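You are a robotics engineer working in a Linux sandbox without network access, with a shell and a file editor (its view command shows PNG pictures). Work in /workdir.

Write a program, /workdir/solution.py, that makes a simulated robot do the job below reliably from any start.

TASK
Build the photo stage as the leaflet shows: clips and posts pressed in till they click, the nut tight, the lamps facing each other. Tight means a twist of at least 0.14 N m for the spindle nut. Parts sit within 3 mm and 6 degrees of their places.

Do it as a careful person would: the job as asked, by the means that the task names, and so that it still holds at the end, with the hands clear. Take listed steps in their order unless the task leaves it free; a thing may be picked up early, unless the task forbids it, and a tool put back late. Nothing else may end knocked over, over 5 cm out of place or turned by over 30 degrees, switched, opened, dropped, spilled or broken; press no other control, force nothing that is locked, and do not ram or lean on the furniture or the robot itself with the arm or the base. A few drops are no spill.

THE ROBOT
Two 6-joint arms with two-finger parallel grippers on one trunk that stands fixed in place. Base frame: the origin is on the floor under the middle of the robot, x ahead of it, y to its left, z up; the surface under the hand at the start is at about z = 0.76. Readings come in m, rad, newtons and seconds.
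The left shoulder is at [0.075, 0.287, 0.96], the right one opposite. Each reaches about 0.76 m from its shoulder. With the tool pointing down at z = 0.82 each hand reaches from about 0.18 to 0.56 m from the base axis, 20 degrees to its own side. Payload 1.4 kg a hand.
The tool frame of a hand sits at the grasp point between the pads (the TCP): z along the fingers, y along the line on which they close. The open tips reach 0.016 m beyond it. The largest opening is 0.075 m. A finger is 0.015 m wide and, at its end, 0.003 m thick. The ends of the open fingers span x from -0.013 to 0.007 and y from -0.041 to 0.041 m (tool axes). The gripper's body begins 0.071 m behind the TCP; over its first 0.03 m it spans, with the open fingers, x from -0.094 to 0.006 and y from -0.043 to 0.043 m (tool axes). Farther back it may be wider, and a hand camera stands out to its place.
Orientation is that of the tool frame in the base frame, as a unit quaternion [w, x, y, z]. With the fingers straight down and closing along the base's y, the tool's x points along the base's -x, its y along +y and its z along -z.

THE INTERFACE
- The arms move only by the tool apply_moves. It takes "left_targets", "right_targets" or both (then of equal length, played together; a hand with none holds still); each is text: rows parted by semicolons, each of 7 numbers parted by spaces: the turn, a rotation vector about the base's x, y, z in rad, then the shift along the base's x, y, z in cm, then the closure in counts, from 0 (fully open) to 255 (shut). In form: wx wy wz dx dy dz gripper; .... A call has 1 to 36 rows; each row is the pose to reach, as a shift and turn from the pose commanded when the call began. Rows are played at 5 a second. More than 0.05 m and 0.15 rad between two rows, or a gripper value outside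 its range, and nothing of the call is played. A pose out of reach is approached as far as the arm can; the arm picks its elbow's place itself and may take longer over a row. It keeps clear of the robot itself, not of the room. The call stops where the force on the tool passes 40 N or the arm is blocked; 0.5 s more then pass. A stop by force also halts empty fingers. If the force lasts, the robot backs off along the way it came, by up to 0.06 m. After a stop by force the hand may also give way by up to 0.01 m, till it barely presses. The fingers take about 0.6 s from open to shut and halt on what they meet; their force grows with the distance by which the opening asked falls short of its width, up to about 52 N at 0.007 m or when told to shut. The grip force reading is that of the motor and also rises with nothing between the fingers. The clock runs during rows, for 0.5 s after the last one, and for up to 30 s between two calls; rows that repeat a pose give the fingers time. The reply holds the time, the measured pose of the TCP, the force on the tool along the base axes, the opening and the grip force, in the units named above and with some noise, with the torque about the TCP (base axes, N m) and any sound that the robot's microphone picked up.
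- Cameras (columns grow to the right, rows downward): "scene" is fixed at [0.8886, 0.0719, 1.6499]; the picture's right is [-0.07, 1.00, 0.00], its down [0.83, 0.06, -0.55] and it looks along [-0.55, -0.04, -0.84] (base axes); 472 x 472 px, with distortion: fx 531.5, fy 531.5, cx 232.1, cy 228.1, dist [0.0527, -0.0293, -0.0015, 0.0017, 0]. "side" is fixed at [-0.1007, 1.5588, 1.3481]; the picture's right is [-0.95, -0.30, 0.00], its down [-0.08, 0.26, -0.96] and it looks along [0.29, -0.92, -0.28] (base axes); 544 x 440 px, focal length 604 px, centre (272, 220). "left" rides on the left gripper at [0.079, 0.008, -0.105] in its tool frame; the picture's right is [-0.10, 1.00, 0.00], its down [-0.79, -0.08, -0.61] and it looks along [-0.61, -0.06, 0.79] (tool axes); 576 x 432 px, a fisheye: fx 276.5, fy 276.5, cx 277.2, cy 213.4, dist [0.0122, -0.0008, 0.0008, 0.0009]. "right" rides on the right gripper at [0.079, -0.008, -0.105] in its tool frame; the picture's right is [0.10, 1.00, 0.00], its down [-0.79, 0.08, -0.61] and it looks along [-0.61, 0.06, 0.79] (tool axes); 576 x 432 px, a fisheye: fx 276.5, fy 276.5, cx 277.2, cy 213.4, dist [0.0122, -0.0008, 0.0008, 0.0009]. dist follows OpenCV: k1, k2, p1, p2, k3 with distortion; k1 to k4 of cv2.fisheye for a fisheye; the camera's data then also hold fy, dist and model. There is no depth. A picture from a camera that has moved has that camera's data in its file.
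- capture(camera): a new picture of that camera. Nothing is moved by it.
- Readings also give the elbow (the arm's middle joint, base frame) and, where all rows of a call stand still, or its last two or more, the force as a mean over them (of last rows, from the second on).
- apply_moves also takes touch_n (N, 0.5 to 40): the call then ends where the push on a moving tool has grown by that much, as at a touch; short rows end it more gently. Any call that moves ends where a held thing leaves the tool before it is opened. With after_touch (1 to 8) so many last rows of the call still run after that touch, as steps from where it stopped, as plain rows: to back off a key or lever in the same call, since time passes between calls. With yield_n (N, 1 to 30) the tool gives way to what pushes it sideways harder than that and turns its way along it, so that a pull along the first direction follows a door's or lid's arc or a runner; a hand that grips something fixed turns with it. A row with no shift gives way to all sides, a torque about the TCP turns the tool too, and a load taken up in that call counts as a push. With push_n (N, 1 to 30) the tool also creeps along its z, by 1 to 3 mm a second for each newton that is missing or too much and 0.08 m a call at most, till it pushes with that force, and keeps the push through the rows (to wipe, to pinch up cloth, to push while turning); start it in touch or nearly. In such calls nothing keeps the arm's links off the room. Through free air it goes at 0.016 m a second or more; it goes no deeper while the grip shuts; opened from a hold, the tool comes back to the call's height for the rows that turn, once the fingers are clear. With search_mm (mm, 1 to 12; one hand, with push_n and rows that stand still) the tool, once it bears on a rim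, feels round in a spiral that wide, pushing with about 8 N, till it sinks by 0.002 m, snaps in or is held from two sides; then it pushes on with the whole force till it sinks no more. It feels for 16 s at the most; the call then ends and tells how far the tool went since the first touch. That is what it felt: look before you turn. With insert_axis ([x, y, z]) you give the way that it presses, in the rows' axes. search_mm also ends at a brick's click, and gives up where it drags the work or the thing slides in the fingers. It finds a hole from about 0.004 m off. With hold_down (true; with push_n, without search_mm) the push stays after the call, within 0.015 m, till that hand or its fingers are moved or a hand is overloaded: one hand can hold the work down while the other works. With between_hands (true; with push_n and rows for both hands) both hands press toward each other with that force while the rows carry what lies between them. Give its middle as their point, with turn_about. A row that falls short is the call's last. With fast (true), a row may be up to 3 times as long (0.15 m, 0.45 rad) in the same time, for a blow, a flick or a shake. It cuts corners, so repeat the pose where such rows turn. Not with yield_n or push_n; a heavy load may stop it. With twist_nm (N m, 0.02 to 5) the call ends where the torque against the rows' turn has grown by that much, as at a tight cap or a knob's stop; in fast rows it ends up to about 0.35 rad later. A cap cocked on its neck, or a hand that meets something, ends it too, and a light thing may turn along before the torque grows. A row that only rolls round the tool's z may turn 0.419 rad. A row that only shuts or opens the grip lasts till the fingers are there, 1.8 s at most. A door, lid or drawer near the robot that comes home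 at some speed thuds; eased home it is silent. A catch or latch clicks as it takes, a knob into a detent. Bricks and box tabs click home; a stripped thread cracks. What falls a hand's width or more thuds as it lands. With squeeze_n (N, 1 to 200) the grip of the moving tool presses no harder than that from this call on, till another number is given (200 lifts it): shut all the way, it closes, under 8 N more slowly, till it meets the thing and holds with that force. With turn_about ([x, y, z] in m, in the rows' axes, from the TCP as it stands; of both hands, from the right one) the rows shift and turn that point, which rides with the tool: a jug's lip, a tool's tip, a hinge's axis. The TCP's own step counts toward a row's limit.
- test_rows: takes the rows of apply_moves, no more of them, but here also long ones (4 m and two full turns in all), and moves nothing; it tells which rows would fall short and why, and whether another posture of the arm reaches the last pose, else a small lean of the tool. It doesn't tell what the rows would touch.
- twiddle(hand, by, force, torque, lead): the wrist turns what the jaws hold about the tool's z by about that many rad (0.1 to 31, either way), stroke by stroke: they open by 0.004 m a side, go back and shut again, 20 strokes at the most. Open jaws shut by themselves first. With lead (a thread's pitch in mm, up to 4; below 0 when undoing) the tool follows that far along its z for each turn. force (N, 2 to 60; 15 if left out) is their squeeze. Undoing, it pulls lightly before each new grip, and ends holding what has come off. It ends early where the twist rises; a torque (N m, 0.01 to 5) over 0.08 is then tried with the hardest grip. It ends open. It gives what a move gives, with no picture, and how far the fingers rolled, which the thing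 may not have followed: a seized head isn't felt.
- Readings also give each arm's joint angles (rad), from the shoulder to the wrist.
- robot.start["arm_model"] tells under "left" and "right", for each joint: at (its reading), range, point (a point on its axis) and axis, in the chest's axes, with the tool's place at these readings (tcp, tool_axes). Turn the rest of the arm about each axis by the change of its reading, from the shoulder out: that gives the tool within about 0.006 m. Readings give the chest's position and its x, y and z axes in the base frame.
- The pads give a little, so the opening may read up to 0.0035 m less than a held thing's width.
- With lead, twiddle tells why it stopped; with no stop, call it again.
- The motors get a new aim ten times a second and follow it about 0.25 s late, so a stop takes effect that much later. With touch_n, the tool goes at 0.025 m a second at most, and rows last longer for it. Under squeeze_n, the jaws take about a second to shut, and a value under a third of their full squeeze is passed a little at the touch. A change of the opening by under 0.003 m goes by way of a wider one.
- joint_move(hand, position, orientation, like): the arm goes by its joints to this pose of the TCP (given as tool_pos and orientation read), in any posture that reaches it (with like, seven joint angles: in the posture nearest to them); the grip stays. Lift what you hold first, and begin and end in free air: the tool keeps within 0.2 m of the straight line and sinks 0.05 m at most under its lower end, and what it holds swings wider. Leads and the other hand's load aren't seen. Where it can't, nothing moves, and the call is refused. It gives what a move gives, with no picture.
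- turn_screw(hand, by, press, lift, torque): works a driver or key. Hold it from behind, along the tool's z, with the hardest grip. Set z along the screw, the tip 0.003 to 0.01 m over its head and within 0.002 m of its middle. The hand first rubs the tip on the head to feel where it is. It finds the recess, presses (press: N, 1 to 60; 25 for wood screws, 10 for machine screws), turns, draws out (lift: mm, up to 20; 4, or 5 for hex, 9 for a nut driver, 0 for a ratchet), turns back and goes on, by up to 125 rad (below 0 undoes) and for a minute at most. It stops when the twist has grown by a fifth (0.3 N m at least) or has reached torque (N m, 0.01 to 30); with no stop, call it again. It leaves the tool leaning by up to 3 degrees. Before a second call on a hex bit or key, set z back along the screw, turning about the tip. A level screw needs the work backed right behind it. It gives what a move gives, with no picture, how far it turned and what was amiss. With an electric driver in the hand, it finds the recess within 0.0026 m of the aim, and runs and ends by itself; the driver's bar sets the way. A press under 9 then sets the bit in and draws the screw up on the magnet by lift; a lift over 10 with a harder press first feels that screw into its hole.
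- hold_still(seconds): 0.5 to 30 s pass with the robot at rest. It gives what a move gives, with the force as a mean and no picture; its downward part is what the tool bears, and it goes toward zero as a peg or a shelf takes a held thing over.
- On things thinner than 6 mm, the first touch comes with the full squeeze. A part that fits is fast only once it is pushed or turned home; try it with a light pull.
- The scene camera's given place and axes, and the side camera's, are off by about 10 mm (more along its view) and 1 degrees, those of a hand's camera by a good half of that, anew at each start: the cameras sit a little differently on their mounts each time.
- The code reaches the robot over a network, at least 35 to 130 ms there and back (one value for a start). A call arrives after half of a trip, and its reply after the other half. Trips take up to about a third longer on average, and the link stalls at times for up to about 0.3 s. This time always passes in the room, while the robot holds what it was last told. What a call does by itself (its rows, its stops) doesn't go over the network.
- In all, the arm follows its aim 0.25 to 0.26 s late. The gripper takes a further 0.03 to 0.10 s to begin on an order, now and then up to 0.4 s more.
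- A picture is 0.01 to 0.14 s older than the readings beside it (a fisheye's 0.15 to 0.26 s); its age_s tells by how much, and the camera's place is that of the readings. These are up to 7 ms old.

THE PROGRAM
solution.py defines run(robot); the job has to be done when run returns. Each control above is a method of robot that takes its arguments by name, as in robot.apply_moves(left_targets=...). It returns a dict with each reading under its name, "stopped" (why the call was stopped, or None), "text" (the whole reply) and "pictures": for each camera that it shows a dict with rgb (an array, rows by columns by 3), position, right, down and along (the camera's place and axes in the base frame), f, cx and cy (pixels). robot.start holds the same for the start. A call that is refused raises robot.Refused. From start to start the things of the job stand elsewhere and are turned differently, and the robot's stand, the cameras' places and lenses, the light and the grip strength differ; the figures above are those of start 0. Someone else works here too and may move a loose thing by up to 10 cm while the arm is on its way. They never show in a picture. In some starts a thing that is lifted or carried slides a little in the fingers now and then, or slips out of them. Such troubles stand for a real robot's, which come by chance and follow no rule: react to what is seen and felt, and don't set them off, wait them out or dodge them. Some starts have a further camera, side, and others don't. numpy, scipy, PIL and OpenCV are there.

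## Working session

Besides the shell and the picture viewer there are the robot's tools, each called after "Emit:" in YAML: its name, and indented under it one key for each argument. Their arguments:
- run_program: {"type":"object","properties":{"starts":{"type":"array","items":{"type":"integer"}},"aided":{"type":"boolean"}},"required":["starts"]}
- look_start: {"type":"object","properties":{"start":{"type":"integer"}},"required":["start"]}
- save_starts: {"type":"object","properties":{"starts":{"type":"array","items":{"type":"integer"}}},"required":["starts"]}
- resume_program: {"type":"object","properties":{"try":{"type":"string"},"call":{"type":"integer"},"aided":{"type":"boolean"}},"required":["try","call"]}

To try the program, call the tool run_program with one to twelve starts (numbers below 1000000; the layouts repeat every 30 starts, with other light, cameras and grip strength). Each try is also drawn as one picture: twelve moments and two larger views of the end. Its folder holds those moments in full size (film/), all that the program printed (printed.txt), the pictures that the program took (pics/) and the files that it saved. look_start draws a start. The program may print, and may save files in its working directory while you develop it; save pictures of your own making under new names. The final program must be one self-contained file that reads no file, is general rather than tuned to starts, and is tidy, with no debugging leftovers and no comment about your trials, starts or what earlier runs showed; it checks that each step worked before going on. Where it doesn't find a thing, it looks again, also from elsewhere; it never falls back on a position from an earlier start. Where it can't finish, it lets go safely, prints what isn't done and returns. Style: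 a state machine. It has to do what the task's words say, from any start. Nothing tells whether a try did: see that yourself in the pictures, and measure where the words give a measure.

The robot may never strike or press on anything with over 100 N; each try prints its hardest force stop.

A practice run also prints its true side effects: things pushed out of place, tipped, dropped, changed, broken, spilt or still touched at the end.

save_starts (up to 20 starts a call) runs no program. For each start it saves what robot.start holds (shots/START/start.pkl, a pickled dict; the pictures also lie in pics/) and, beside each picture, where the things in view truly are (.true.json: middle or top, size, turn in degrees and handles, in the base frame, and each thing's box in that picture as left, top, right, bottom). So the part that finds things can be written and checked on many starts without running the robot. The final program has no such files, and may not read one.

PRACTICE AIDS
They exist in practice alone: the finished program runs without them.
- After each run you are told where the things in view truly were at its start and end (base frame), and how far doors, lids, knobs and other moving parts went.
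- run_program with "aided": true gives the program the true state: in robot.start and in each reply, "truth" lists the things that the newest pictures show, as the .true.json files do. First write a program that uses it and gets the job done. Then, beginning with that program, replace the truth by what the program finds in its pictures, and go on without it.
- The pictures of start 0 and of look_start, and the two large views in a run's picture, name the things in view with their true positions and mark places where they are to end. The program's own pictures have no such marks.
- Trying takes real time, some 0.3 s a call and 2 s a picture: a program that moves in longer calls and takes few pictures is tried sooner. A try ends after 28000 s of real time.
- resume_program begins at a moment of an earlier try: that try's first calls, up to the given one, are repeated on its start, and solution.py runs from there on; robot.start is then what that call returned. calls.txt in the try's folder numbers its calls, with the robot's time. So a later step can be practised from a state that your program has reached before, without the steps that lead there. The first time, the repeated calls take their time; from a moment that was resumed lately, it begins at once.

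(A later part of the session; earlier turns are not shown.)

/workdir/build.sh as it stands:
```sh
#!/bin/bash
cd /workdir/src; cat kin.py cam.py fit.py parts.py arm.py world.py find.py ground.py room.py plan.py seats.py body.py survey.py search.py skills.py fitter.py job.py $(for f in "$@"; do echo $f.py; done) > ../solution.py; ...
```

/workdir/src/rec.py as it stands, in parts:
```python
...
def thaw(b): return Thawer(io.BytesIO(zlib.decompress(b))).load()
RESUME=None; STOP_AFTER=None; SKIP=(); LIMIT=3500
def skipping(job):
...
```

```bash
cd /workdir; cat src/survey.py src/search.py src/world.py
```

```text
# ---------------------------------------------------------------- getting one's bearings

class Surveyor(Body):
    """Learns the arms' errors from pictures of the base."""

    def __init__(self, robot):
        super().__init__(robot)
        self.base, self.board = self.world.add('base'), self.world.add('board')
        self.shots, self.grasp = [], None

    def calibrate_mount(self, hand):
        for lean, y in ((1.0, 0.25), (1.2, 0.4), (0.8, 0.15), (1.4, 0.3)):
            self.travel_to(hand, tool_pose([0.42, y * SIDE[hand], 1.1], 0, lean))
            if self.world.check_mount(self.look(hand)):
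                return

    def sight_base(self, view, searching):
        """Takes in the base from a picture; searching, also where it is far from where it was thought to be."""
        world, base, cam = self.world, self.base, self.world.camera(view.hand)
        matches = [world.match(view, base)] if base.found else []
        if searching and not any(m.quality > 0.75 for m in matches):
            for T in base_guesses(view, cam):
                guess = fit(view, cam, base.solids, T, spread(2, 1, 3, 5), world.bodies(base))
                if guess.quality > 0.6 and not base.found:
                    world.put(base, None, pose(rz(heading_of(guess.T)), np.r_[guess.T[:2, 3], BASE_TOP]),
                              spread(0.05, 10, 50, 0.3))
                if guess.quality > 0.6:
                    matches.append(world.match(view, base, guess.T, False))
        best = max(matches, key=lambda m: m.quality, default=None)
        if best is None or best.quality < 0.6 or best.count < 60:
            return False
        world.believe(view, base, best)
        return True

    def shoot(self, hand):
        """A picture that is kept, with the arm's state, to be gone over again."""
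        view = self.look(hand)
        self.shots.append((view, {h: copy.copy(arm) for h, arm in self.arms.items()}))
        return view

    def overlook(self, hand, target, near=0.28):
        """Goes high over a place, to look down on it as steeply as may be; tells whether it could."""
        room = Room(self.world, hand, other=False)
        views = [(unit(target - (T @ MOUNTS[hand])[:3, 3])[2] + 0.1 * abs(q[5]), q)
                 for q, T in viewpoints(self.world, hand, target, near, near + 0.09, self.chance, 500, (-0.1, 0.7))
                 if T[2, 3] > 0.95]
        for _, q in sorted(views, key=lambda view: view[0]):
            if room.clearance(q, OPENING, far=0.05) > 0.04:
                self.park(OTHER[hand])
                self.travel(hand, q, OPENING)
                return True
        return False

    def find_base(self, hand):
        """Looks down on the table here and there until the base shows."""
        places = [np.array([x, y, BASE_TOP]) for x, y in ((0.47, 0.1), (0.47, -0.05), (0.47, 0.25), (0.35, 0.1),
                                                          (0.58, 0.1), (0.45, -0.2), (0.4, 0.35))]
        for place in [self.base.T[:3, 3]] * self.base.found + places:
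            if self.overlook(hand, place, 0.33) and self.sight_base(self.shoot(hand), True):
                return
        raise Trouble('the base is not to be seen')

    def calibrate(self, hand, count=7):
        """Looks at the base from postures that lie far apart."""
        self.find_base(hand)
        room, middle = Room(self.world, hand), self.base.T[:3, 3]
        choices = [q for q, T in viewpoints(self.world, hand, middle, 0.24, 0.36, self.chance, 400)
                   if T[2, 3] > 0.94 and T[0, 3] < middle[0] + 0.03 and room.clearance(q, OPENING, far=0.05) > 0.04]
        tried, taken, scale = [self.arms[hand].q], 1, np.array([2, 1.5, 1.5, 1, 1, 0.5])
        while taken < count and len(tried) < 2 * count and choices:
            tried.append(choices.pop(cdist(choices * scale, tried * scale).min(1).argmax()))
            self.travel(hand, tried[-1])
            taken += self.sight_base(self.shoot(hand), True)
        if taken < 4:
            raise Trouble('too few pictures of the base')

    def review(self):
        """Goes over the kept pictures again, now that the errors are roughly known."""
        world, now = self.world, dict(self.arms)
        for hand in HANDS:
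            k = np.delete(world.k[hand], MOUNT)
            world.P[k], world.P[:, k] = 0, 0
            world.P[k, k] = (np.delete(ARM_SPREAD, MOUNT) * 0.7) ** 2
        world.put(self.base, None, self.base.T, spread(0.05, 1, 5, 0.3))
        for searching in (True, False):
            for view, arms in self.shots:
                self.arms.update(arms)
                world.age()
                self.sight_base(view, searching)
                self.place(view)
        self.arms.update(now)
        world.age()

    def survey(self, places):
        """Pictures from over some places, each taken by the nearer hand if it can."""
        views = []
        for place in sorted(places, key=lambda place: place[1]):
            for hand in sorted(HANDS, key=lambda hand: np.linalg.norm(shoulder(hand) - place)):
                if self.overlook(hand, place):
                    views.append(self.look(hand))
                    self.sight_base(views[-1], False)
                    self.place(views[-1])
                    break
        return views


# ---------------------------------------------------------------- finding the kit and its parts

# kind: (paint, height of its patch, radius of the patch's hole, radius of the patch)
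PATCHES = {'ring': ('blue', 0.009, 0.0121, 0.0235), 'platter': ('white', 0.005, 0, 0.06), 'nut': ('brass', 0.008, 0, 0.013),
           'plinth': ('red', 0.02, 0, 0.027), 'clip': ('yellow', 0.012, 0, 0.015), 'orange': ('orange', 0.005, 0, 0.022),
           'blue': ('blue', 0.005, 0, 0.022)}
# kind: (height of its outline, half its length, half its width)
OBLONGS = {'lamp': (0.034, 0.018, 0.023), 'post': (0.008, 0.04, 0.007)}
# where the racks hold things, in the board's frame (mm, degrees)
RACKED = {'post': ((112, -172, 2.5, 0), (112, -208, 2.5, 0)), 'orange': ((35, -261, 0, 90),), 'blue': ((35, -197, 0, 90),),
          'backdrop': ((55, 293, 0, 0),)}
# the least score at which a guess is believed, in the order in which the kinds are looked for
LEAST = {'backdrop': 0.7, 'post': 0.4, 'orange': 0.75, 'blue': 0.75, 'platter': 0.55, 'plinth': 0.85, 'ring': 0.5,
         'clip': 0.8, 'nut': 0.7, 'lamp': 0.55, 'base': 0.4, 'board': 0.2}
# by how much more a guess has to score for the search to end
SURE = 1.25
# the turns that leave a lamp's outer box as it is, no turn first
FLIPS = [pose(R, KINDS['lamp'].middle - R @ KINDS['lamp'].middle)
         for R in (rz(a * np.pi) @ ry(b * np.pi / 2) for a in range(2) for b in range(4))]
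# places to look at, in the board's frame
SURVEY = ((-0.1, 0.1, 0), (-0.08, 0.27, 0), (0.12, 0.24, 0), (-0.1, -0.1, 0), (-0.08, -0.28, 0), (0.12, -0.22, 0))


class Finder(Surveyor):
    """Finds the kit and its parts in pictures."""

    def standing(self, but=None):
        return [(t.solids, self.world.pose(t)) for t in self.world.things
                if t.found and t is not but and t.parent not in HANDS]

    def bearers(self):
        return [(t.solids, self.world.pose(t)) for t in self.world.things
                if t.found and (t in (self.base, self.board) or t.parent is self.base and t.name == 'platter')]

    def occupied(self, kind, T):
        middle = apply(T, kind.middle)
        return any(s.depth(apply(inv(self.world.pose(t)), middle)) < 0.004
                   for t in self.world.things if t.found and t.kind.holds and (t.parent is None or t.kind is kind)
                   for s in t.solids)

    def find_board(self, views):
        ground, kind = Ground(views, WHOLE_TABLE, cell=0.005), self.board.kind
        others, guesses = self.standing(self.board), []
        for point, yaw, _ in ground.peaks(ground.racks(), 2, 0.04):
            T = pose(rz(yaw), np.r_[point[:2], BOARD])
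            some = zip(*(best_views(views, apply(T, s.middle), others, 3) for s in kind.solids[1:4]))
            some = [view for three in some for view in three]
            slid = [Guess(kind, T @ pose(None, (0, y, 0)), spread(0.1, 1.5, 4, 0.5)) for y in np.arange(-3, 4) * 0.008]
            guesses += [likeliest(slid, some, others)] if some else []
        best = max(guesses, key=lambda guess: guess.score, default=None)
        if best is not None and best.score > LEAST['board']:
            self.world.put(self.board, None, best.T, spread(0.1, 0.3, 1.5, 0.5))

    def in_nest(self, thing, views, seats):
        """Guesses at a thing in the racks' places and in some seats."""
        racks = [self.world.pose(self.board) @ pose(rz(np.radians(yaw)), np.array([x, y, z]) / 1000)
                 for x, y, z, yaw in RACKED.get(thing.name, ())]
        others, cov = self.standing(thing), spread(0.7 if thing.name == 'post' else 2.5, 1, 2.2, 0.7)
        nests = [(T, best_views(views, apply(T, thing.kind.middle), others, 5)) for T in racks + list(seats)]
        return [likeliest([Guess(thing.kind, T, cov)], some, others) for T, some in nests if some]

    def lying_at(self, thing, views, point, yaws=None):
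        """The best guess at a thing that lies about a point: in its usual ways, else in any."""
        kind, others, best = thing.kind, self.standing(thing), []
        some = best_views(views, point + 0.012 * UP, others, 5)
        usual = 1 if thing.name in ('lamp', 'plinth') else len(kind.rests)
        for rests, handicap in ((kind.rests[:usual], 0.0), (kind.rests[usual:], 0.07)):
            if some and rests and not any(guess.score > SURE * LEAST[thing.name] for guess in best):
                guesses = []
                for rest in rests:
                    period = 2 * np.pi / (len(kind.turns) if abs(rest[2, 2]) > 0.9 else 1)
                    for yaw in np.arange(0, period - 0.01, np.pi / 6) if yaws is None else yaws:
                        cov = about(spread(5, 9 if yaws is None else 6, 2.5, 3), -rz(yaw) @ rest[:3, :3] @ kind.middle)
                        guesses.append(Guess(kind, pose(rz(yaw), point) @ rest, cov, handicap))
                flat = likeliest(guesses, some, others)
                cov = about(spread(14, 6, 2, 3), -flat.T[:3, :3] @ kind.middle)
                best += [flat, likeliest([Guess(kind, flat.T, cov, handicap + 0.02)], some, others)]
        best = max(best, key=lambda guess: guess.score, default=None)
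        return self.faces_told(best, others) if best and kind.marks else best

    @staticmethod
    def faces_told(guess, others):
        """A guess at a lamp, turned the way round that its marks show, or else upright."""
        def odd(flip):
            return (guess.T @ flip)[2, 2] < 0.7

        kind, views = guess.kind, [view for view, _ in guess.fits]
        flip = max(FLIPS, key=lambda flip: np.mean([kind.marking(view, T @ flip, others) for view, T in guess.fits])
                   - 0.3 * odd(flip))
        cov = about(spread(2, 2, 1, 1), -(guess.T @ flip)[:3, :3] @ kind.middle)
        return likeliest([Guess(kind, guess.T @ flip, cov, 0.04 * odd(flip))], views, others)

    def on_table(self, thing, views, area, wanted):
        """Guesses at a thing that lies somewhere in an area, until so many are sure."""
        world, ground, guesses = self.world, Ground(views, area, self.bearers()), []
        if thing.name in OBLONGS:
            votes = ground.oblongs(OBLONGS[thing.name][0], OBLONGS[thing.name][1:])
        elif thing.name in PATCHES:
            votes = ground.spots(*PATCHES[thing.name])
        else:
            return []
        taken = [(apply(world.pose(t), t.kind.middle), min(0.8 * t.kind.size, 0.02)) for t in world.things
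                 if t.found and t.kind.holds]
        for point, yaw, _ in ground.peaks(votes, 7 if thing.name in OBLONGS else 4, 0.025, taken):
            sure = [apply(guess.T, guess.kind.middle) for guess in guesses if guess.score > SURE * LEAST[thing.name]]
            if len(sure) < wanted and all(np.linalg.norm(point[:2] - other[:2]) > 0.02 for other in sure):
                guess = self.lying_at(thing, views, point, yaw + np.arange(4) * np.pi / 2 if thing.name in OBLONGS else None)
                guesses += [guess] if guess else []
        return guesses

    def settle(self, thing, guess):
        """Notes a thing as found; one that lies about flat on a level ground is taken to lie just so."""
        kind, T, cov = thing.kind, guess.T, guess.cov + spread(0.5, 1, 1.5, 1)
        for rest, turn in itertools.product(kind.rests, kind.turns):
            up = guess.T[:3, :3] @ (rest @ turn)[2, :3]
            R = rot(np.cross(up, UP)) @ guess.T[:3, :3]
            flat = pose(R, apply(guess.T, kind.middle) - R @ kind.middle)
            if up[2] > np.cos(0.07):
                points = apply(flat, kind.skin)
                floor = floor_at(self.bearers(), points[:, :2])
                clear = points[:, 2].min() - floor.max()
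                if abs(clear) < 0.004 and np.mean(floor > floor.max() - 0.001) > 0.8:
                    T, cov = shifted(flat, -clear * UP), spread(0.4, 2, 2, 0.5)
                break
        self.world.put(thing, None, T, cov)
        thing.votes = 0.0

    def find(self, name, views, area, seats=(), leniency=1.0):
        """Looks for the missing things of one kind, first where they belong and then in an area."""
        missing = [t for t in self.world.things if t.name == name and not t.found]
        for search in (lambda: self.in_nest(missing[0], views, seats),
                       lambda: self.on_table(missing[0], views, area, len(missing))):
            for guess in sorted(search() if missing else [], key=lambda guess: -guess.score):
                if missing and guess.score > leniency * LEAST[name] and not self.occupied(guess.kind, guess.T):
                    self.settle(missing.pop(0), guess)

    def find_all(self, views=(), seats=(), leniency=1.0, scatter=0.0):
        """Looks over the whole kit, for the board and for all that is missing."""
        places = SURVEY + scatter * self.chance.uniform(-1, 1, (len(SURVEY), 3)) * [1, 1, 0]
        middle = self.board.T if self.board.found else shifted(self.base.T, (BOARD - BASE_TOP) * UP)
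        views = list(views) + self.survey(apply(middle, places))
        self.find_board(views)
        if not self.board.found:
            raise Trouble('the board is not to be seen')
        for name in LEAST:
            self.find(name, views, WHOLE_TABLE, [T for kind, T in seats if kind == name], leniency)

    def seek(self, thing, seat):
        """Looks for a thing around where it was last, then all over the table, again and again."""
        last = apply(thing.T, thing.kind.middle)
        if last[2] > TABLE - 0.02:
            turns = self.chance.uniform(0, 2) + np.arange(3) * 2.1
            views = self.survey([np.r_[last[:2], BOARD] + 0.08 * rz(turn)[:, 0] for turn in turns])
            self.find(thing.name, views, (last[:2] - 0.14, last[:2] + 0.14), [seat])
        for leniency in (1.0, 0.8):
            if not thing.found:
                self.find_all((), [(thing.name, seat)], leniency, 0.06)
        if not thing.found:
            raise Trouble('the %s is not to be found' % thing.name)

    def observe(self, view, thing, move=None):
        """Takes in a thing from a picture if it shows there; by the spread move, if it clearly fits better so."""
        def shows(match):
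            return match.quality >= 0.5 and match.count >= 20 and match.score > 0.63 * LEAST[thing.name]

        match = self.world.match(view, thing)
        if move is not None:
            other = self.world.match(view, thing, move=move)
            if shows(other) and other.score > 1.1 * match.score + 0.04:
                self.world.loosen(thing, move)
                match = other
        if shows(match):
            self.world.believe(view, thing, match)
            if thing.kind.marks and self.mistaken(view, thing):
                raise Trouble('the lamp is not the way round that it seemed')
        return shows(match)

    def mistaken(self, view, thing):
        """Sums up, picture by picture, which way round a bare lamp's marks show it; turns it so once that is clear."""
        if any(t.parent is thing or t.parent in HANDS for t in self.world.things if t is not thing):
            return False
        self.place(view)
        T, others = self.world.pose(thing), self.standing(thing)
        marks = np.array([thing.kind.marking(view, T @ flip, others) for flip in FLIPS])
        thing.votes = np.maximum(0.8 * thing.votes + marks - marks[0], -1)
        if thing.votes.max() < 0.9:
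            return False
        flip = FLIPS[thing.votes.argmax()]
        thing.T, thing.votes = thing.T @ flip, 0.0
        if thing.parent in HANDS:
            self.grasp = self.grasp.turned(inv(flip))
        return True


# ---------------------------------------------------------------- what is known of the arms and the things
# One Kalman filter holds each arm's errors and each thing's pose. An arm's errors are: joint offsets,
# give under load, play, shift and tilt of its foot, the camera's mount, and a rest that changes as it moves.

OFFSETS, GIVE, PLAY, FOOT, MOUNT, REST = (slice(a, b) for a, b in zip((0, 6, 12, 18, 23, 29), (6, 12, 18, 23, 29, 35)))
ARM_ERRORS = np.r_[[0] * 6, 1, 2, 2, 7, 7, 7, -3, -1.6, -0.5, -2, -3.3, -4.6, [0] * 17] / 1000
ARM_SPREAD = np.r_[[35] * 6, 1, 1.5, 1.5, 4, 4, 4, [2] * 6, 15, 15, 8, 8, 8, 6, 6, 6, 5, 5, 5,
                   2.5, 2.5, 2.5, 0.6, 0.6, 0.6] / 1000


def camera_mount(hand):
    s = SIDE[hand]
    u, _, vt = np.linalg.svd(np.array([[-0.0975 * s, 0.9952, 0], [-0.7868, -0.0770 * s, -0.6123],
                                       [-0.6093, -0.0597 * s, 0.7907]]).T)
    return pose(u @ vt, [0.079, 0.0077 * s, -0.1046])


MOUNTS = {hand: camera_mount(hand) for hand in HANDS}


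class Thing:
    """A thing of some kind; T is its pose on its parent, which is the room (None), a hand or another thing."""

    def __init__(self, name, k):
        self.name, self.kind, self.k, self.solids = name, KINDS[name], k, KINDS[name].solids
        self.parent, self.T, self.found, self.votes = None, np.eye(4), False, 0.0


class World:
    def __init__(self, arms):
        self.arms, self.things = arms, []
        self.k = {hand: np.arange(35) + 35 * i for i, hand in enumerate(HANDS)}
        self.errors = {hand: ARM_ERRORS.copy() for hand in HANDS}
        self.P = np.diag(np.tile(ARM_SPREAD, 2) ** 2)
        self.seen_at = {hand: arms[hand].q for hand in HANDS}

    def add(self, name):
        n = len(self.P)
        self.P = np.pad(self.P, (0, 6))
        self.things.append(Thing(name, np.arange(n, n + 6)))
        return self.things[-1]

    def put(self, thing, parent, T, cov):
        """Notes where a thing is, and forgets what was known of its pose."""
        thing.parent, thing.T, thing.found = parent, T, True
        self.P[thing.k], self.P[:, thing.k] = 0, 0
        self.P[np.ix_(thing.k, thing.k)] = cov

    def loosen(self, thing, cov):
        self.P[np.ix_(thing.k, thing.k)] += cov

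    def foot(self, hand, x):
        return nudged(pose(None, shoulder(hand)), np.r_[x[FOOT][:2], 0, x[FOOT][2:]]) @ pose(None, -shoulder(hand))

    def tool(self, hand, e=0):
        """The true pose of a tool, as far as it is known; e is added to the arm's errors."""
        arm, x = self.arms[hand], self.errors[hand] + e
        angles = arm.q + x[OFFSETS] + x[GIVE] * arm.load + x[PLAY] * arm.play
        return nudged(self.foot(hand, x) @ forward(hand, angles), x[REST])

    def rough_tool(self, hand, q):
        x = self.errors[hand]
        return self.foot(hand, x) @ forward(hand, q + x[OFFSETS])

    def joints_for(self, hand, T, exact=True):
        """The readings at which a tool truly has the pose T, or None."""
        x = self.errors[hand]
        angles = inverse(hand, inv(self.foot(hand, x)) @ nudged(T, -x[REST]))
        if angles is None:
            return None
        q = angles - x[OFFSETS]
        return q - x[GIVE] * weight_torque(hand, q) - x[PLAY] * self.arms[hand].play if exact else q

    def pose(self, who, e=None):
        """Pose in the room of a hand or a thing; e is added to the state."""
        if who is None:
            return np.eye(4)
        if who in HANDS:
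            return self.tool(who, 0 if e is None else e[self.k[who]])
        return self.pose(who.parent, e) @ (who.T if e is None else nudged(who.T, e[who.k]))

    def mount(self, hand, e=None):
        return nudged(MOUNTS[hand], self.errors[hand][MOUNT] + (0 if e is None else e[self.k[hand][MOUNT]]))

    def camera(self, hand, e=None):
        return self.pose(hand, e) @ self.mount(hand, e)

    def states_of(self, who):
        return [] if who is None else list(self.k[who]) if who in HANDS else list(who.k) + self.states_of(who.parent)

    def slopes(self, function, *whom):
        """How a pose, given as a function of the state, moves with the states of hands and things."""
        H, T = np.zeros((6, len(self.P))), function(None)
        for k in set(sum((self.states_of(who) for who in whom), [])):
            e = np.zeros(len(self.P))
            e[k] = 1e-5
            H[:, k] = offset(function(e), T) / 1e-5
        return H

    def sight(self, hand, thing):
        """How a thing would seem to move before a hand's camera with the states."""
        cam = self.camera(hand)
        return self.slopes(lambda e: cam @ inv(self.camera(hand, e)) @ self.pose(thing, e), hand, thing)

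    def age(self):
        """Lets each arm's rest error fade with the way that the arm has gone."""
        for hand, arm in self.arms.items():
            keep, k = np.exp(-np.linalg.norm(arm.q - self.seen_at[hand]) / 0.6), self.k[hand][REST]
            self.errors[hand][REST] *= keep
            self.P[k] *= keep
            self.P[:, k] *= keep
            self.P[k, k] += (1 - keep ** 2) * ARM_SPREAD[REST] ** 2
            self.seen_at[hand] = arm.q

    def learn(self, H, info, pull, noise):
        """Takes in a measurement of H times the state, given by its information and its pull."""
        damp = np.linalg.inv(np.eye(len(info)) + info @ noise)
        info, pull = damp @ info, damp @ pull
        cross = self.P @ H.T
        gain = cross @ np.linalg.inv(np.eye(len(info)) + info @ H @ cross)
        e = gain @ pull
        self.P -= gain @ info @ cross.T
        self.P = (self.P + self.P.T) / 2
        for hand in HANDS:
            self.errors[hand] += e[self.k[hand]]
        for thing in self.things:
            thing.T = nudged(thing.T, e[thing.k])

    def bodies(self, but=None):
        """All that could hide a thing from a camera."""
        hands = [(finger_solids(round(arm.width * 1000)), self.pose(hand)) for hand, arm in self.arms.items()]
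        return hands + [(t.solids, self.pose(t)) for t in self.things if t.found and t is not but]

    def match(self, view, thing, start=None, search=True, move=None):
        """Fits a thing's outline to a picture near where it is thought to be; move is a spread that it may have gone by."""
        H = self.sight(view.hand, thing)
        cov = 2 * H @ self.P @ H.T + spread(0.3, 0.3, 0.4, 0.4)
        if move is not None:
            cov += H[:, thing.k] @ move @ H[:, thing.k].T
        match = fit(view, self.camera(view.hand), thing.solids, self.pose(thing), cov, self.bodies(thing),
                    start, search)
        match.H = H
        return match

    def believe(self, view, thing, match):
        """Takes in a match; blur makes a thing's size, and so its distance, the less sure the smaller it is."""
        ray = match.T[:3, 3] - self.camera(view.hand)[:3, 3]
        pixels = np.ptp(match.line.at(match.T)[0], axis=0).max() / 2 + 1
        noise = np.diag(np.r_[[0.1 / pixels] * 3, [0.1 * np.linalg.norm(ray) / view.f[0]] * 3] ** 2)
        noise[3:, 3:] += np.outer(ray, ray) * (0.25 / pixels) ** 2
        self.learn(match.H, match.info, match.pull, noise)

    def note_height(self, thing, host, miss):
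        """Takes in that a held thing, by its touch, is higher over its host than thought."""
        H = self.slopes(lambda e: inv(self.pose(host, e)) @ self.pose(thing, e), thing, host)[5:]
        info = np.array([[1 / 0.001 ** 2]])
        self.learn(H, info, info[0] * miss, np.zeros((1, 1)))

    def check_mount(self, view):
        """Learns how a camera sits from the open fingers in its picture."""
        hand = view.hand
        cam = self.mount(hand)
        H = self.slopes(lambda e: cam @ inv(self.mount(hand, e)), hand)
        match = fit(view, cam, self.arms[hand].width, np.eye(4), 2 * H @ self.P @ H.T + spread(0.1, 0.1, 0.3, 0.3),
                    outline=FingerOutline)
        if match.quality > 0.8:
            self.learn(H, match.info, match.pull, spread(0.05, 0.05, 0.1, 0.1))
        return match.quality > 0.8
```

```bash
cd /workdir; sleep 200; cat /tmp/fake24.txt; tail -5 /tmp/f24/trace.txt; grep -c . /tmp/f24/trace.txt; grep -E "TROUBLE|Traceback|rake" /tmp/f24/trace.txt | head
```

```text
477 877 == planning bearing ring wall 214 cpu 283
477 877 == seeking bearing ring wall 214 cpu 283
477 877   [477] park (right) -> None 
480 883   look left pic 103
480 883     match base  q 0.96 n 405 s 0.74 [ 0.  0. -0.] [0.  0.1 0.1]
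543
94 179 [94] plan ([0.5529 0.0145 0.788 ],bearing ring,None) -> Plan(Opt(left 0.68 w0 z[ 0.809   0.     -0.5878] at [0.7479 0.108  0.7661]), rake, Opt(left 0.51 w0 z[ 0.809   0.     -0.5878] at [0.6947 0.1223 0.7661])) 
104 203 [94] rake (ring,Opt(left 0.68 w0 z[ 0.809   0.     -0.5878] at [0.7479 0.108  0.7661]),Opt(left 0.51 w0 z[ 0.809   0.     -0.5878] at [0.6947 0.1223 0.7661]),2.5) -> None 
113 217 [113] plan ([0.5542 0.0138 0.788 ],bearing ring,None) -> Plan(Opt(left 0.73 w0 z[ 0.7547 -0.     -0.6561] at [0.7476 0.1076 0.7661]), rake, Opt(left 0.41 w0 z[ 0.7547 -0.     -0.6561] at [0.6945 0.1219 0.7661])) 
122 235 [113] rake (ring,Opt(left 0.73 w0 z[ 0.7547 -0.     -0.6561] at [0.7476 0.1076 0.7661]),Opt(left 0.41 w0 z[ 0.7547 -0.     -0.6561] at [0.6945 0.1219 0.7661]),3.5) -> None 
131 246 [131] plan ([0.5544 0.0138 0.788 ],bearing ring,None) -> Plan(Opt(left 0.76 w0 z[ 0.7547  0.     -0.6561] at [0.7484 0.1071 0.7661]), rake, Opt(left 0.41 w0 z[ 0.7547  0.     -0.6561] at [0.6953 0.1213 0.7661])) 
143 271 [131] rake (ring,Opt(left 0.76 w0 z[ 0.7547  0.     -0.6561] at [0.7484 0.1071 0.7661]),Opt(left 0.41 w0 z[ 0.7547  0.     -0.6561] at [0.6953 0.1213 0.7661]),4.5) -> None 
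152 284 [152] plan ([0.5546 0.0136 0.7881],bearing ring,None) -> Plan(Opt(left 0.73 w0 z[ 0.7547  0.     -0.6561] at [0.7482 0.1071 0.7661]), rake, Opt(left 0.41 w0 z[ 0.7547  0.     -0.6561] at [0.6951 0.1213 0.7661])) 
161 304 [152] rake (ring,Opt(left 0.73 w0 z[ 0.7547  0.     -0.6561] at [0.7482 0.1071 0.7661]),Opt(left 0.41 w0 z[ 0.7547  0.     -0.6561] at [0.6951 0.1213 0.7661]),5.5) -> None 
171 317 [171] plan ([0.5547 0.0135 0.7881],bearing ring,None) -> Plan(Opt(left 0.67 w0 z[ 0.809   0.     -0.5878] at [0.7494 0.1068 0.7661]), rake, Opt(left 0.51 w0 z[ 0.809   0.     -0.5878] at [0.6963 0.1211 0.7661])) 
180 336 [171] rake (ring,Opt(left 0.67 w0 z[ 0.809   0.     -0.5878] at [0.7494 0.1068 0.7661]),Opt(left 0.51 w0 z[ 0.809   0.     -0.5878] at [0.6963 0.1211 0.7661]),6.5) -> None 
```

```bash
cd /workdir; pkill -f fake.py; sed -i "s/STOP_AFTER=None/STOP_AFTER='bearing ring'/; s/LIMIT=3500/LIMIT=600/" src/rec.py; ./build.sh rec; grep -n "STOP_AFTER=" solution.py
```

```text
3129:RESUME=None; STOP_AFTER='bearing ring'; SKIP=(); LIMIT=600
```

Emit:
run_program:
  starts: [24]
  aided: true

```text
start 24: the program ran to its end; ended at 615 s after 283 calls; force stops 0; side effects: none; picture: runs/013_start24/film.png
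truly, at the start (base frame, m): stage base middle [0.56, 0.006, 0.795], turned -135.0 degrees; bearing ring middle [0.744, 0.109, 0.771], turned -159.0 degrees; white platter middle [0.596, 0.288, 0.774], turned -133.0 degrees; red plinth middle [0.475, 0.146, 0.782], turned 50.0 degrees; green backdrop middle [0.764, 0.216, 0.826], turned -45.0 degrees; lamp head middle [0.378, 0.157, 0.782], turned -145.0 degrees; orange filter middle [0.358, -0.161, 0.791], turned -135.0 degrees; lamp head middle [0.243, -0.131, 0.784], turned -146.0 degrees; blue filter middle [0.403, -0.116, 0.791], turned -135.0 degrees; spindle nut middle [0.31, 0.096, 0.766], turned 75.0 degrees; yellow card clip middle [0.486, -0.235, 0.777], turned -179.0 degrees; yellow card clip middle [0.465, -0.304, 0.777], turned 80.0 degrees; lamp post middle [0.475, -0.153, 0.811], turned -135.0 degrees; lamp post middle [0.45, -0.178, 0.811], turned -135.0 degrees; left cross screw middle [0.221, -0.453, 0.777], turned -129.0 degrees; right cross screw middle [0.206, -0.471, 0.777], turned -129.0 degrees
truly, at the end (base frame, m): stage base middle [0.56, 0.006, 0.795], turned -135.0 degrees; bearing ring middle [0.743, 0.109, 0.771], turned -159.0 degrees; white platter middle [0.596, 0.288, 0.774], turned -133.0 degrees; red plinth middle [0.475, 0.146, 0.782], turned 50.0 degrees; green backdrop middle [0.765, 0.218, 0.826], turned -45.0 degrees; lamp head middle [0.378, 0.157, 0.782], turned -145.0 degrees; orange filter middle [0.359, -0.16, 0.791], turned -135.0 degrees; lamp head middle [0.243, -0.131, 0.784], turned -146.0 degrees; blue filter middle [0.403, -0.116, 0.791], turned -135.0 degrees; spindle nut middle [0.31, 0.096, 0.766], turned 75.0 degrees; yellow card clip middle [0.486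, -0.235, 0.777], turned -179.0 degrees; yellow card clip middle [0.465, -0.304, 0.777], turned 80.0 degrees; lamp post middle [0.475, -0.153, 0.811], turned -135.0 degrees; lamp post middle [0.45, -0.178, 0.811], turned -135.0 degrees; left cross screw middle [0.221, -0.453, 0.777], turned -129.0 degrees; right cross screw middle [0.206, -0.471, 0.777], turned -129.0 degrees
TIME
undone ['bearing ring', 'platter', 'spindle nut', 'plinth', 'left clip', 'right clip', 'left post', 'right post', 'left lamp', 'right lamp', 'orange filter', 'blue filter', 'backdrop'] calls 283 t 615 wall 1229
```

```bash
cd /workdir; grep -vE "match|look " runs/013_start24/trace.txt | sed -n 1,140p | cut -c1-230; ls runs/013_start24 runs/013_start24/film
```

```text
0 0 == starting None wall 0 cpu 1
5 6 [5] check_mount (view#5) -> True 
8 12 [8] check_mount (view#8) -> True 
8 12 == calibrating None wall 28 cpu 1
9 17   [8] park (right) -> None 
32 68 [8] calibrate (left) -> None 
33 75   [32] park (left) -> None 
56 122 [32] calibrate (right) -> None 
56 122 == surveying None wall 252 cpu 12
56 122 [56] find_board ((view#12,view#15,view#18,view#21,view#25,view#29)) -> None 
56 122   [56] park (left) -> None 
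60 136   [60] park (left) -> None 
64 149   [63] park (right) -> None 
67 156   [67] park (right) -> None 
70 162   [70] park (right) -> None 
73 166   [73] park (right) -> None 
76 172   [76] find_board ((view#12,view#15,view#18,view#21,view#25,view#29)) -> None 
76 172   found backdrop 1.25 [0.7589 0.2308 0.8259] z [-0.0079 -0.0188  0.9998] x [ 0.7204 -0.6935 -0.0073]
76 172   found post 0.68 [ 0.4789 -0.1432  0.8099] z [ 0.0073 -0.0027  1.    ] x [ 0.7209 -0.693  -0.0071]
76 172   found post 0.61 [ 0.4542 -0.169   0.81  ] z [ 0.0073 -0.0079  0.9999] x [ 0.7207 -0.6931 -0.0108]
76 172   found orange 1.11 [ 0.3615 -0.1545  0.7902] z [-0.0133 -0.0239  0.9996] x [0.6938 0.7197 0.0264]
76 172   found blue 1.32 [ 0.406  -0.1083  0.7904] z [-0.0254 -0.0262  0.9993] x [0.694  0.7191 0.0365]
76 172   found platter 0.70 [0.591  0.2999 0.7748] z [0. 0. 1.] x [ 1.     -0.0078 -0.    ]
76 172   found plinth 1.35 [0.4729 0.1545 0.7824] z [ 0. -0.  1.] x [ 0.9999  0.0119 -0.    ]
76 172   found ring 0.72 [0.7426 0.1234 0.7707] z [ 0. -0.  1.] x [ 0.9999  0.0111 -0.    ]
76 172   found clip 1.29 [ 0.4916 -0.2259  0.777 ] z [-0.  0.  1.] x [0.9992 0.0407 0.    ]
76 172   found clip 1.03 [ 0.4718 -0.2939  0.777 ] z [0. 0. 1.] x [ 0.179   0.9839 -0.    ]
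76 172   found nut 1.12 [0.3096 0.101  0.766 ] z [ 0. -0.  1.] x [ 0.9997 -0.0233 -0.    ]
76 172   found lamp 0.75 [ 0.2465 -0.1273  0.7831] z [0.0109 0.0155 0.9998] x [-0.8074 -0.5898  0.018 ]
76 172   found lamp 0.69 [0.3775 0.1656 0.7798] z [-0.1524  0.0559  0.9867] x [-0.8008 -0.5921 -0.0901]
76 172 [56] find_all ((view#12,view#15,view#18,view#21,view#25,view#29)) -> None 
76 172 == choosing None wall 379 cpu 56
76 172 == planning bearing ring wall 379 cpu 56
76 172 [76] plan ([0.5516 0.0249 0.788 ],bearing ring,None) -> Plan(Opt(left 0.60 w0 z[ 0.7547 -0.     -0.6561] at [0.7425 0.1234 0.7657]), rake, Opt(left 0.41 w0 z[ 0.7547 -0.     -0.6561] at [0.6894 0.1376 0.7657])) 
76 172 == raking bearing ring wall 382 cpu 59
82 212   [81] reach (left,[0.7308 0.1235 0.7931]) -> 0.001394 | off deg [0.  0.4 0. ] mm [191.3  98.8 -22.8] strain [ 0.    0.11 -0.24  0.    0.    0.  ]
83 214   [82] push (left,[0.     0.0017 0.0175],2.5,0.006) -> True | off deg [0.  0.4 0. ] mm [191.3  98.8 -22.8] strain [0.   0.87 0.   0.   0.   0.  ]
86 222 [76] rake (ring,Opt(left 0.60 w0 z[ 0.7547 -0.     -0.6561] at [0.7425 0.1234 0.7657]),Opt(left 0.41 w0 z[ 0.7547 -0.     -0.6561] at [0.6894 0.1376 0.7657]),2.5) -> None 
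86 222 == planning bearing ring wall 441 cpu 59
86 222 == seeking bearing ring wall 441 cpu 59
86 222   [86] park (right) -> None 
89 231   [89] park (right) -> None 
93 236   found ring 0.76 [0.7435 0.1224 0.7707] z [ 0. -0.  1.] x [ 1.      0.0008 -0.    ]
93 236 [86] seek (ring,[0.5514 0.0247 0.7881]) -> None 
93 236 == planning bearing ring wall 467 cpu 61
93 236 [93] plan ([0.5516 0.0247 0.7881],bearing ring,None) -> Plan(Opt(left 0.62 w0 z[ 0.7547 -0.     -0.6561] at [0.7434 0.1224 0.7657]), rake, Opt(left 0.41 w0 z[ 0.7547 -0.     -0.6561] at [0.6903 0.1366 0.7657])) 
93 236 == raking bearing ring wall 471 cpu 64
98 250   [97] reach (left,[0.7311 0.1228 0.793 ]) -> 0.0008475 | off deg [0.2 0.3 0. ] mm [191.6  98.6 -22.9] strain [0. 0. 0. 0. 0. 0.]
99 252   [98] push (left,[-0.      0.0017  0.0175],3.5,0.006) -> True | off deg [0.2 0.3 0. ] mm [191.6  98.6 -22.9] strain [0.   1.83 0.   0.19 0.   0.  ]
102 260 [93] rake (ring,Opt(left 0.62 w0 z[ 0.7547 -0.     -0.6561] at [0.7434 0.1224 0.7657]),Opt(left 0.41 w0 z[ 0.7547 -0.     -0.6561] at [0.6903 0.1366 0.7657]),3.5) -> None 
102 260 == planning bearing ring wall 507 cpu 65
102 260 == seeking bearing ring wall 507 cpu 65
102 260   [102] park (right) -> None 
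105 267   [105] park (right) -> None 
108 270   [108] park (right) -> None 
111 274   found ring 0.76 [0.7442 0.1218 0.7707] z [ 0. -0.  1.] x [ 1.     -0.0014 -0.    ]
111 274 [102] seek (ring,[0.5515 0.0242 0.7882]) -> None 
111 274 == planning bearing ring wall 538 cpu 67
111 274 [111] plan ([0.5517 0.0245 0.7882],bearing ring,None) -> Plan(Opt(left 0.63 w0 z[ 0.7547 -0.     -0.6561] at [0.7441 0.1218 0.7657]), rake, Opt(left 0.41 w0 z[ 0.7547 -0.     -0.6561] at [0.6909 0.136  0.7657])) 
111 274 == raking bearing ring wall 542 cpu 71
116 289   [115] reach (left,[0.7314 0.1227 0.793 ]) -> 0.001766 | off deg [-0.   0.4  0. ] mm [191.6  98.6 -23.1] strain [0. 0. 0. 0. 0. 0.]
117 291   [116] push (left,[-0.      0.0017  0.0175],4.5,0.006) -> True | off deg [-0.   0.4  0. ] mm [191.6  98.6 -23.1] strain [0.   2.55 0.   0.53 0.   0.  ]
120 298 [111] rake (ring,Opt(left 0.63 w0 z[ 0.7547 -0.     -0.6561] at [0.7441 0.1218 0.7657]),Opt(left 0.41 w0 z[ 0.7547 -0.     -0.6561] at [0.6909 0.136  0.7657]),4.5) -> None 
120 298 == planning bearing ring wall 585 cpu 71
120 298 == seeking bearing ring wall 585 cpu 71
120 298   [120] park (right) -> None 
124 306   [124] park (right) -> None 
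128 311   [128] park (right) -> None 
132 316   found ring 0.75 [0.7439 0.1214 0.7707] z [ 0. -0.  1.] x [ 1.      0.0045 -0.    ]
132 316 [120] seek (ring,[0.5518 0.024  0.7883]) -> None 
132 316 == planning bearing ring wall 630 cpu 74
132 316 [132] plan ([0.5518 0.0241 0.7883],bearing ring,None) -> Plan(Opt(left 0.62 w0 z[ 0.7547 -0.     -0.6561] at [0.7438 0.1214 0.7657]), rake, Opt(left 0.41 w0 z[ 0.7547 -0.     -0.6561] at [0.6907 0.1356 0.7657])) 
132 316 == raking bearing ring wall 632 cpu 76
142 334   [137] reach (left,[0.7314 0.1224 0.7932]) -> 0.003558 | off deg [-0.2  0.2 -0. ] mm [191.6  98.6 -22.9] strain [0.17 0.   0.   0.   0.   0.  ]
143 336   [142] push (left,[-0.      0.0017  0.0175],5.5,0.006) -> True | off deg [-0.2  0.2 -0. ] mm [191.6  98.6 -22.9] strain [0.   2.85 0.13 0.66 0.   0.  ]
146 344 [132] rake (ring,Opt(left 0.62 w0 z[ 0.7547 -0.     -0.6561] at [0.7438 0.1214 0.7657]),Opt(left 0.41 w0 z[ 0.7547 -0.     -0.6561] at [0.6907 0.1356 0.7657]),5.5) -> None 
146 344 == planning bearing ring wall 686 cpu 76
146 344 == seeking bearing ring wall 686 cpu 76
146 344   [146] park (right) -> None 
151 357   [151] park (right) -> None 
154 362   [154] park (right) -> None 
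157 366   found ring 0.76 [0.7449 0.1205 0.7707] z [0. 0. 1.] x [ 1.     -0.0002 -0.    ]
157 366 [146] seek (ring,[0.5518 0.0238 0.7883]) -> None 
157 366 == planning bearing ring wall 731 cpu 78
157 366 [157] plan ([0.5518 0.0238 0.7883],bearing ring,None) -> Plan(Opt(left 0.64 w0 z[ 0.7547 -0.     -0.6561] at [0.7448 0.1205 0.7657]), rake, Opt(left 0.41 w0 z[ 0.7547 -0.     -0.6561] at [0.6917 0.1347 0.7657])) 
157 366 == raking bearing ring wall 733 cpu 81
163 380   [161] reach (left,[0.7316 0.1219 0.7932]) -> 0.001086 | off deg [0.1 0.4 0. ] mm [191.5  98.4 -22.9] strain [0. 0. 0. 0. 0. 0.]
164 382   [163] push (left,[0.     0.0017 0.0175],6.5,0.006) -> True | off deg [0.1 0.4 0. ] mm [191.5  98.4 -22.9] strain [0.   3.7  0.18 0.81 0.   0.  ]
167 390 [157] rake (ring,Opt(left 0.64 w0 z[ 0.7547 -0.     -0.6561] at [0.7448 0.1205 0.7657]),Opt(left 0.41 w0 z[ 0.7547 -0.     -0.6561] at [0.6917 0.1347 0.7657]),6.5) -> None 
167 390 == planning bearing ring wall 774 cpu 81
167 390 == seeking bearing ring wall 774 cpu 81
167 390   [167] park (right) -> None 
170 396   [170] park (right) -> None 
173 400   [173] park (right) -> None 
176 403   found ring 0.74 [0.7442 0.1208 0.7707] z [ 0. -0.  1.] x [ 1.      0.0016 -0.    ]
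176 403 [167] seek (ring,[0.552  0.0235 0.7884]) -> None 
176 403 == planning bearing ring wall 810 cpu 83
176 403 [176] plan ([0.552  0.0235 0.7884],bearing ring,None) -> Plan(Opt(left 0.62 w0 z[ 0.7547 -0.     -0.6561] at [0.7442 0.1208 0.7657]), rake, Opt(left 0.41 w0 z[ 0.7547 -0.     -0.6561] at [0.691  0.135  0.7657])) 
176 403 == raking bearing ring wall 813 cpu 86
183 419   [180] reach (left,[0.7315 0.122  0.7931]) -> 0.001023 | off deg [0.1 0.4 0. ] mm [191.4  98.7 -23.1] strain [ 0.17  0.03 -0.19  0.    0.    0.  ]
184 421 STOP stopped in row 5 (left hand): the arm was blocked (hand on something outside); the commanded pose is now the measured one []
186 423   [183] push (left,[-0.      0.0017  0.0175],7.5,0.006) -> False | off deg [0.1 0.4 0. ] mm [191.4  98.7 -23.1] strain [0. 0. 0. 0. 0. 0.]
189 431 [176] rake (ring,Opt(left 0.62 w0 z[ 0.7547 -0.     -0.6561] at [0.7442 0.1208 0.7657]),Opt(left 0.41 w0 z[ 0.7547 -0.     -0.6561] at [0.691  0.135  0.7657]),7.5) -> None 
189 431 == planning bearing ring wall 858 cpu 86
189 431 == seeking bearing ring wall 858 cpu 86
189 431   [189] park (right) -> None 
192 439   [192] park (right) -> None 
195 442   [195] park (right) -> None 
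198 446   found ring 0.76 [0.7443 0.1204 0.7707] z [ 0. -0.  1.] x [ 1.      0.0002 -0.    ]
198 446 [189] seek (ring,[0.552  0.0233 0.7884]) -> None 
198 446 == planning bearing ring wall 892 cpu 88
198 446 [198] plan ([0.552  0.0233 0.7884],bearing ring,None) -> Plan(Opt(left 0.63 w0 z[ 0.7547 -0.     -0.6561] at [0.7442 0.1204 0.7657]), rake, Opt(left 0.41 w0 z[ 0.7547 -0.     -0.6561] at [0.6911 0.1347 0.7657])) 
198 446 == raking bearing ring wall 895 cpu 91
204 462   [202] reach (left,[0.7316 0.1216 0.7932]) -> 0.001626 | off deg [0.1 0.3 0. ] mm [191.4  98.5 -22.9] strain [0. 0. 0. 0. 0. 0.]
205 464 STOP stopped in row 5 (left hand): the arm was blocked (hand on something outside); the commanded pose is now the measured one []
207 466   [204] push (left,[0.     0.0017 0.0175],8,0.006) -> False | off deg [0.1 0.3 0. ] mm [191.4  98.5 -22.9] strain [0. 0. 0. 0. 0. 0.]
210 475 [198] rake (ring,Opt(left 0.63 w0 z[ 0.7547 -0.     -0.6561] at [0.7442 0.1204 0.7657]),Opt(left 0.41 w0 z[ 0.7547 -0.     -0.6561] at [0.6911 0.1347 0.7657]),8) -> None 
210 475 == planning bearing ring wall 940 cpu 91
210 475 == seeking bearing ring wall 940 cpu 92
210 475   [210] park (right) -> None 
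213 483   [213] park (right) -> None 
217 487   [217] park (right) -> None 
220 490   found ring 0.76 [0.7451 0.12   0.7707] z [ 0. -0.  1.] x [ 1.     0.003 -0.   ]
220 490 [210] seek (ring,[0.5521 0.0231 0.7884]) -> None 
220 490 == planning bearing ring wall 978 cpu 93
220 490 [220] plan ([0.552  0.0232 0.7884],bearing ring,None) -> Plan(Opt(left 0.64 w0 z[ 0.7547 -0.     -0.6561] at [0.7451 0.12   0.7657]), rake, Opt(left 0.41 w0 z[ 0.7547 -0.     -0.6561] at [0.6919 0.1342 0.7657])) 
220 490 == raking bearing ring wall 980 cpu 96
225 503   [224] reach (left,[0.7318 0.1215 0.7933]) -> 0.0009486 | off deg [0.1 0.5 0. ] mm [191.6  98.5 -22.8] strain [0. 0. 0. 0. 0. 0.]
226 505 STOP stopped in row 5 (left hand): the arm was blocked (hand on something outside); the commanded pose is now the measured one []
228 507   [225] push (left,[-0.      0.0017  0.0175],8,0.006) -> False | off deg [0.1 0.5 0. ] mm [191.6  98.5 -22.8] strain [0. 0. 0. 0. 0. 0.]
231 515 [220] rake (ring,Opt(left 0.64 w0 z[ 0.7547 -0.     -0.6561] at [0.7451 0.12   0.7657]),Opt(left 0.41 w0 z[ 0.7547 -0.     -0.6561] at [0.6919 0.1342 0.7657]),8) -> None 
231 515 == planning bearing ring wall 1023 cpu 96
231 515 == seeking bearing ring wall 1023 cpu 96
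231 515   [231] park (right) -> None 
235 522   [235] park (right) -> None 
238 526   [238] park (right) -> None 
242 530   found ring 0.77 [0.7461 0.1194 0.7707] z [-0. -0.  1.] x [ 1.     -0.0014  0.    ]
242 530 [231] seek (ring,[0.5522 0.023  0.7884]) -> None 
242 530 == planning bearing ring wall 1058 cpu 97
242 530 [242] plan ([0.5521 0.0231 0.7884],bearing ring,None) -> Plan(Opt(left 0.65 w0 z[ 0.7547 -0.     -0.6561] at [0.7461 0.1194 0.7657]), rake, Opt(left 0.41 w0 z[ 0.7547 -0.     -0.6561] at [0.6929 0.1336 0.7657])) 
runs/013_start24:
calls.txt
film
film.png
log.pkl
pics
printed.txt
solution.py
trace.txt

runs/013_start24/film:
00_0s.png
01_22s.png
02_52s.png
03_81s.png
04_106s.png
05_149s.png
06_207s.png
07_260s.png
08_324s.png
09_403s.png
10_511s.png
11_615s.png
```

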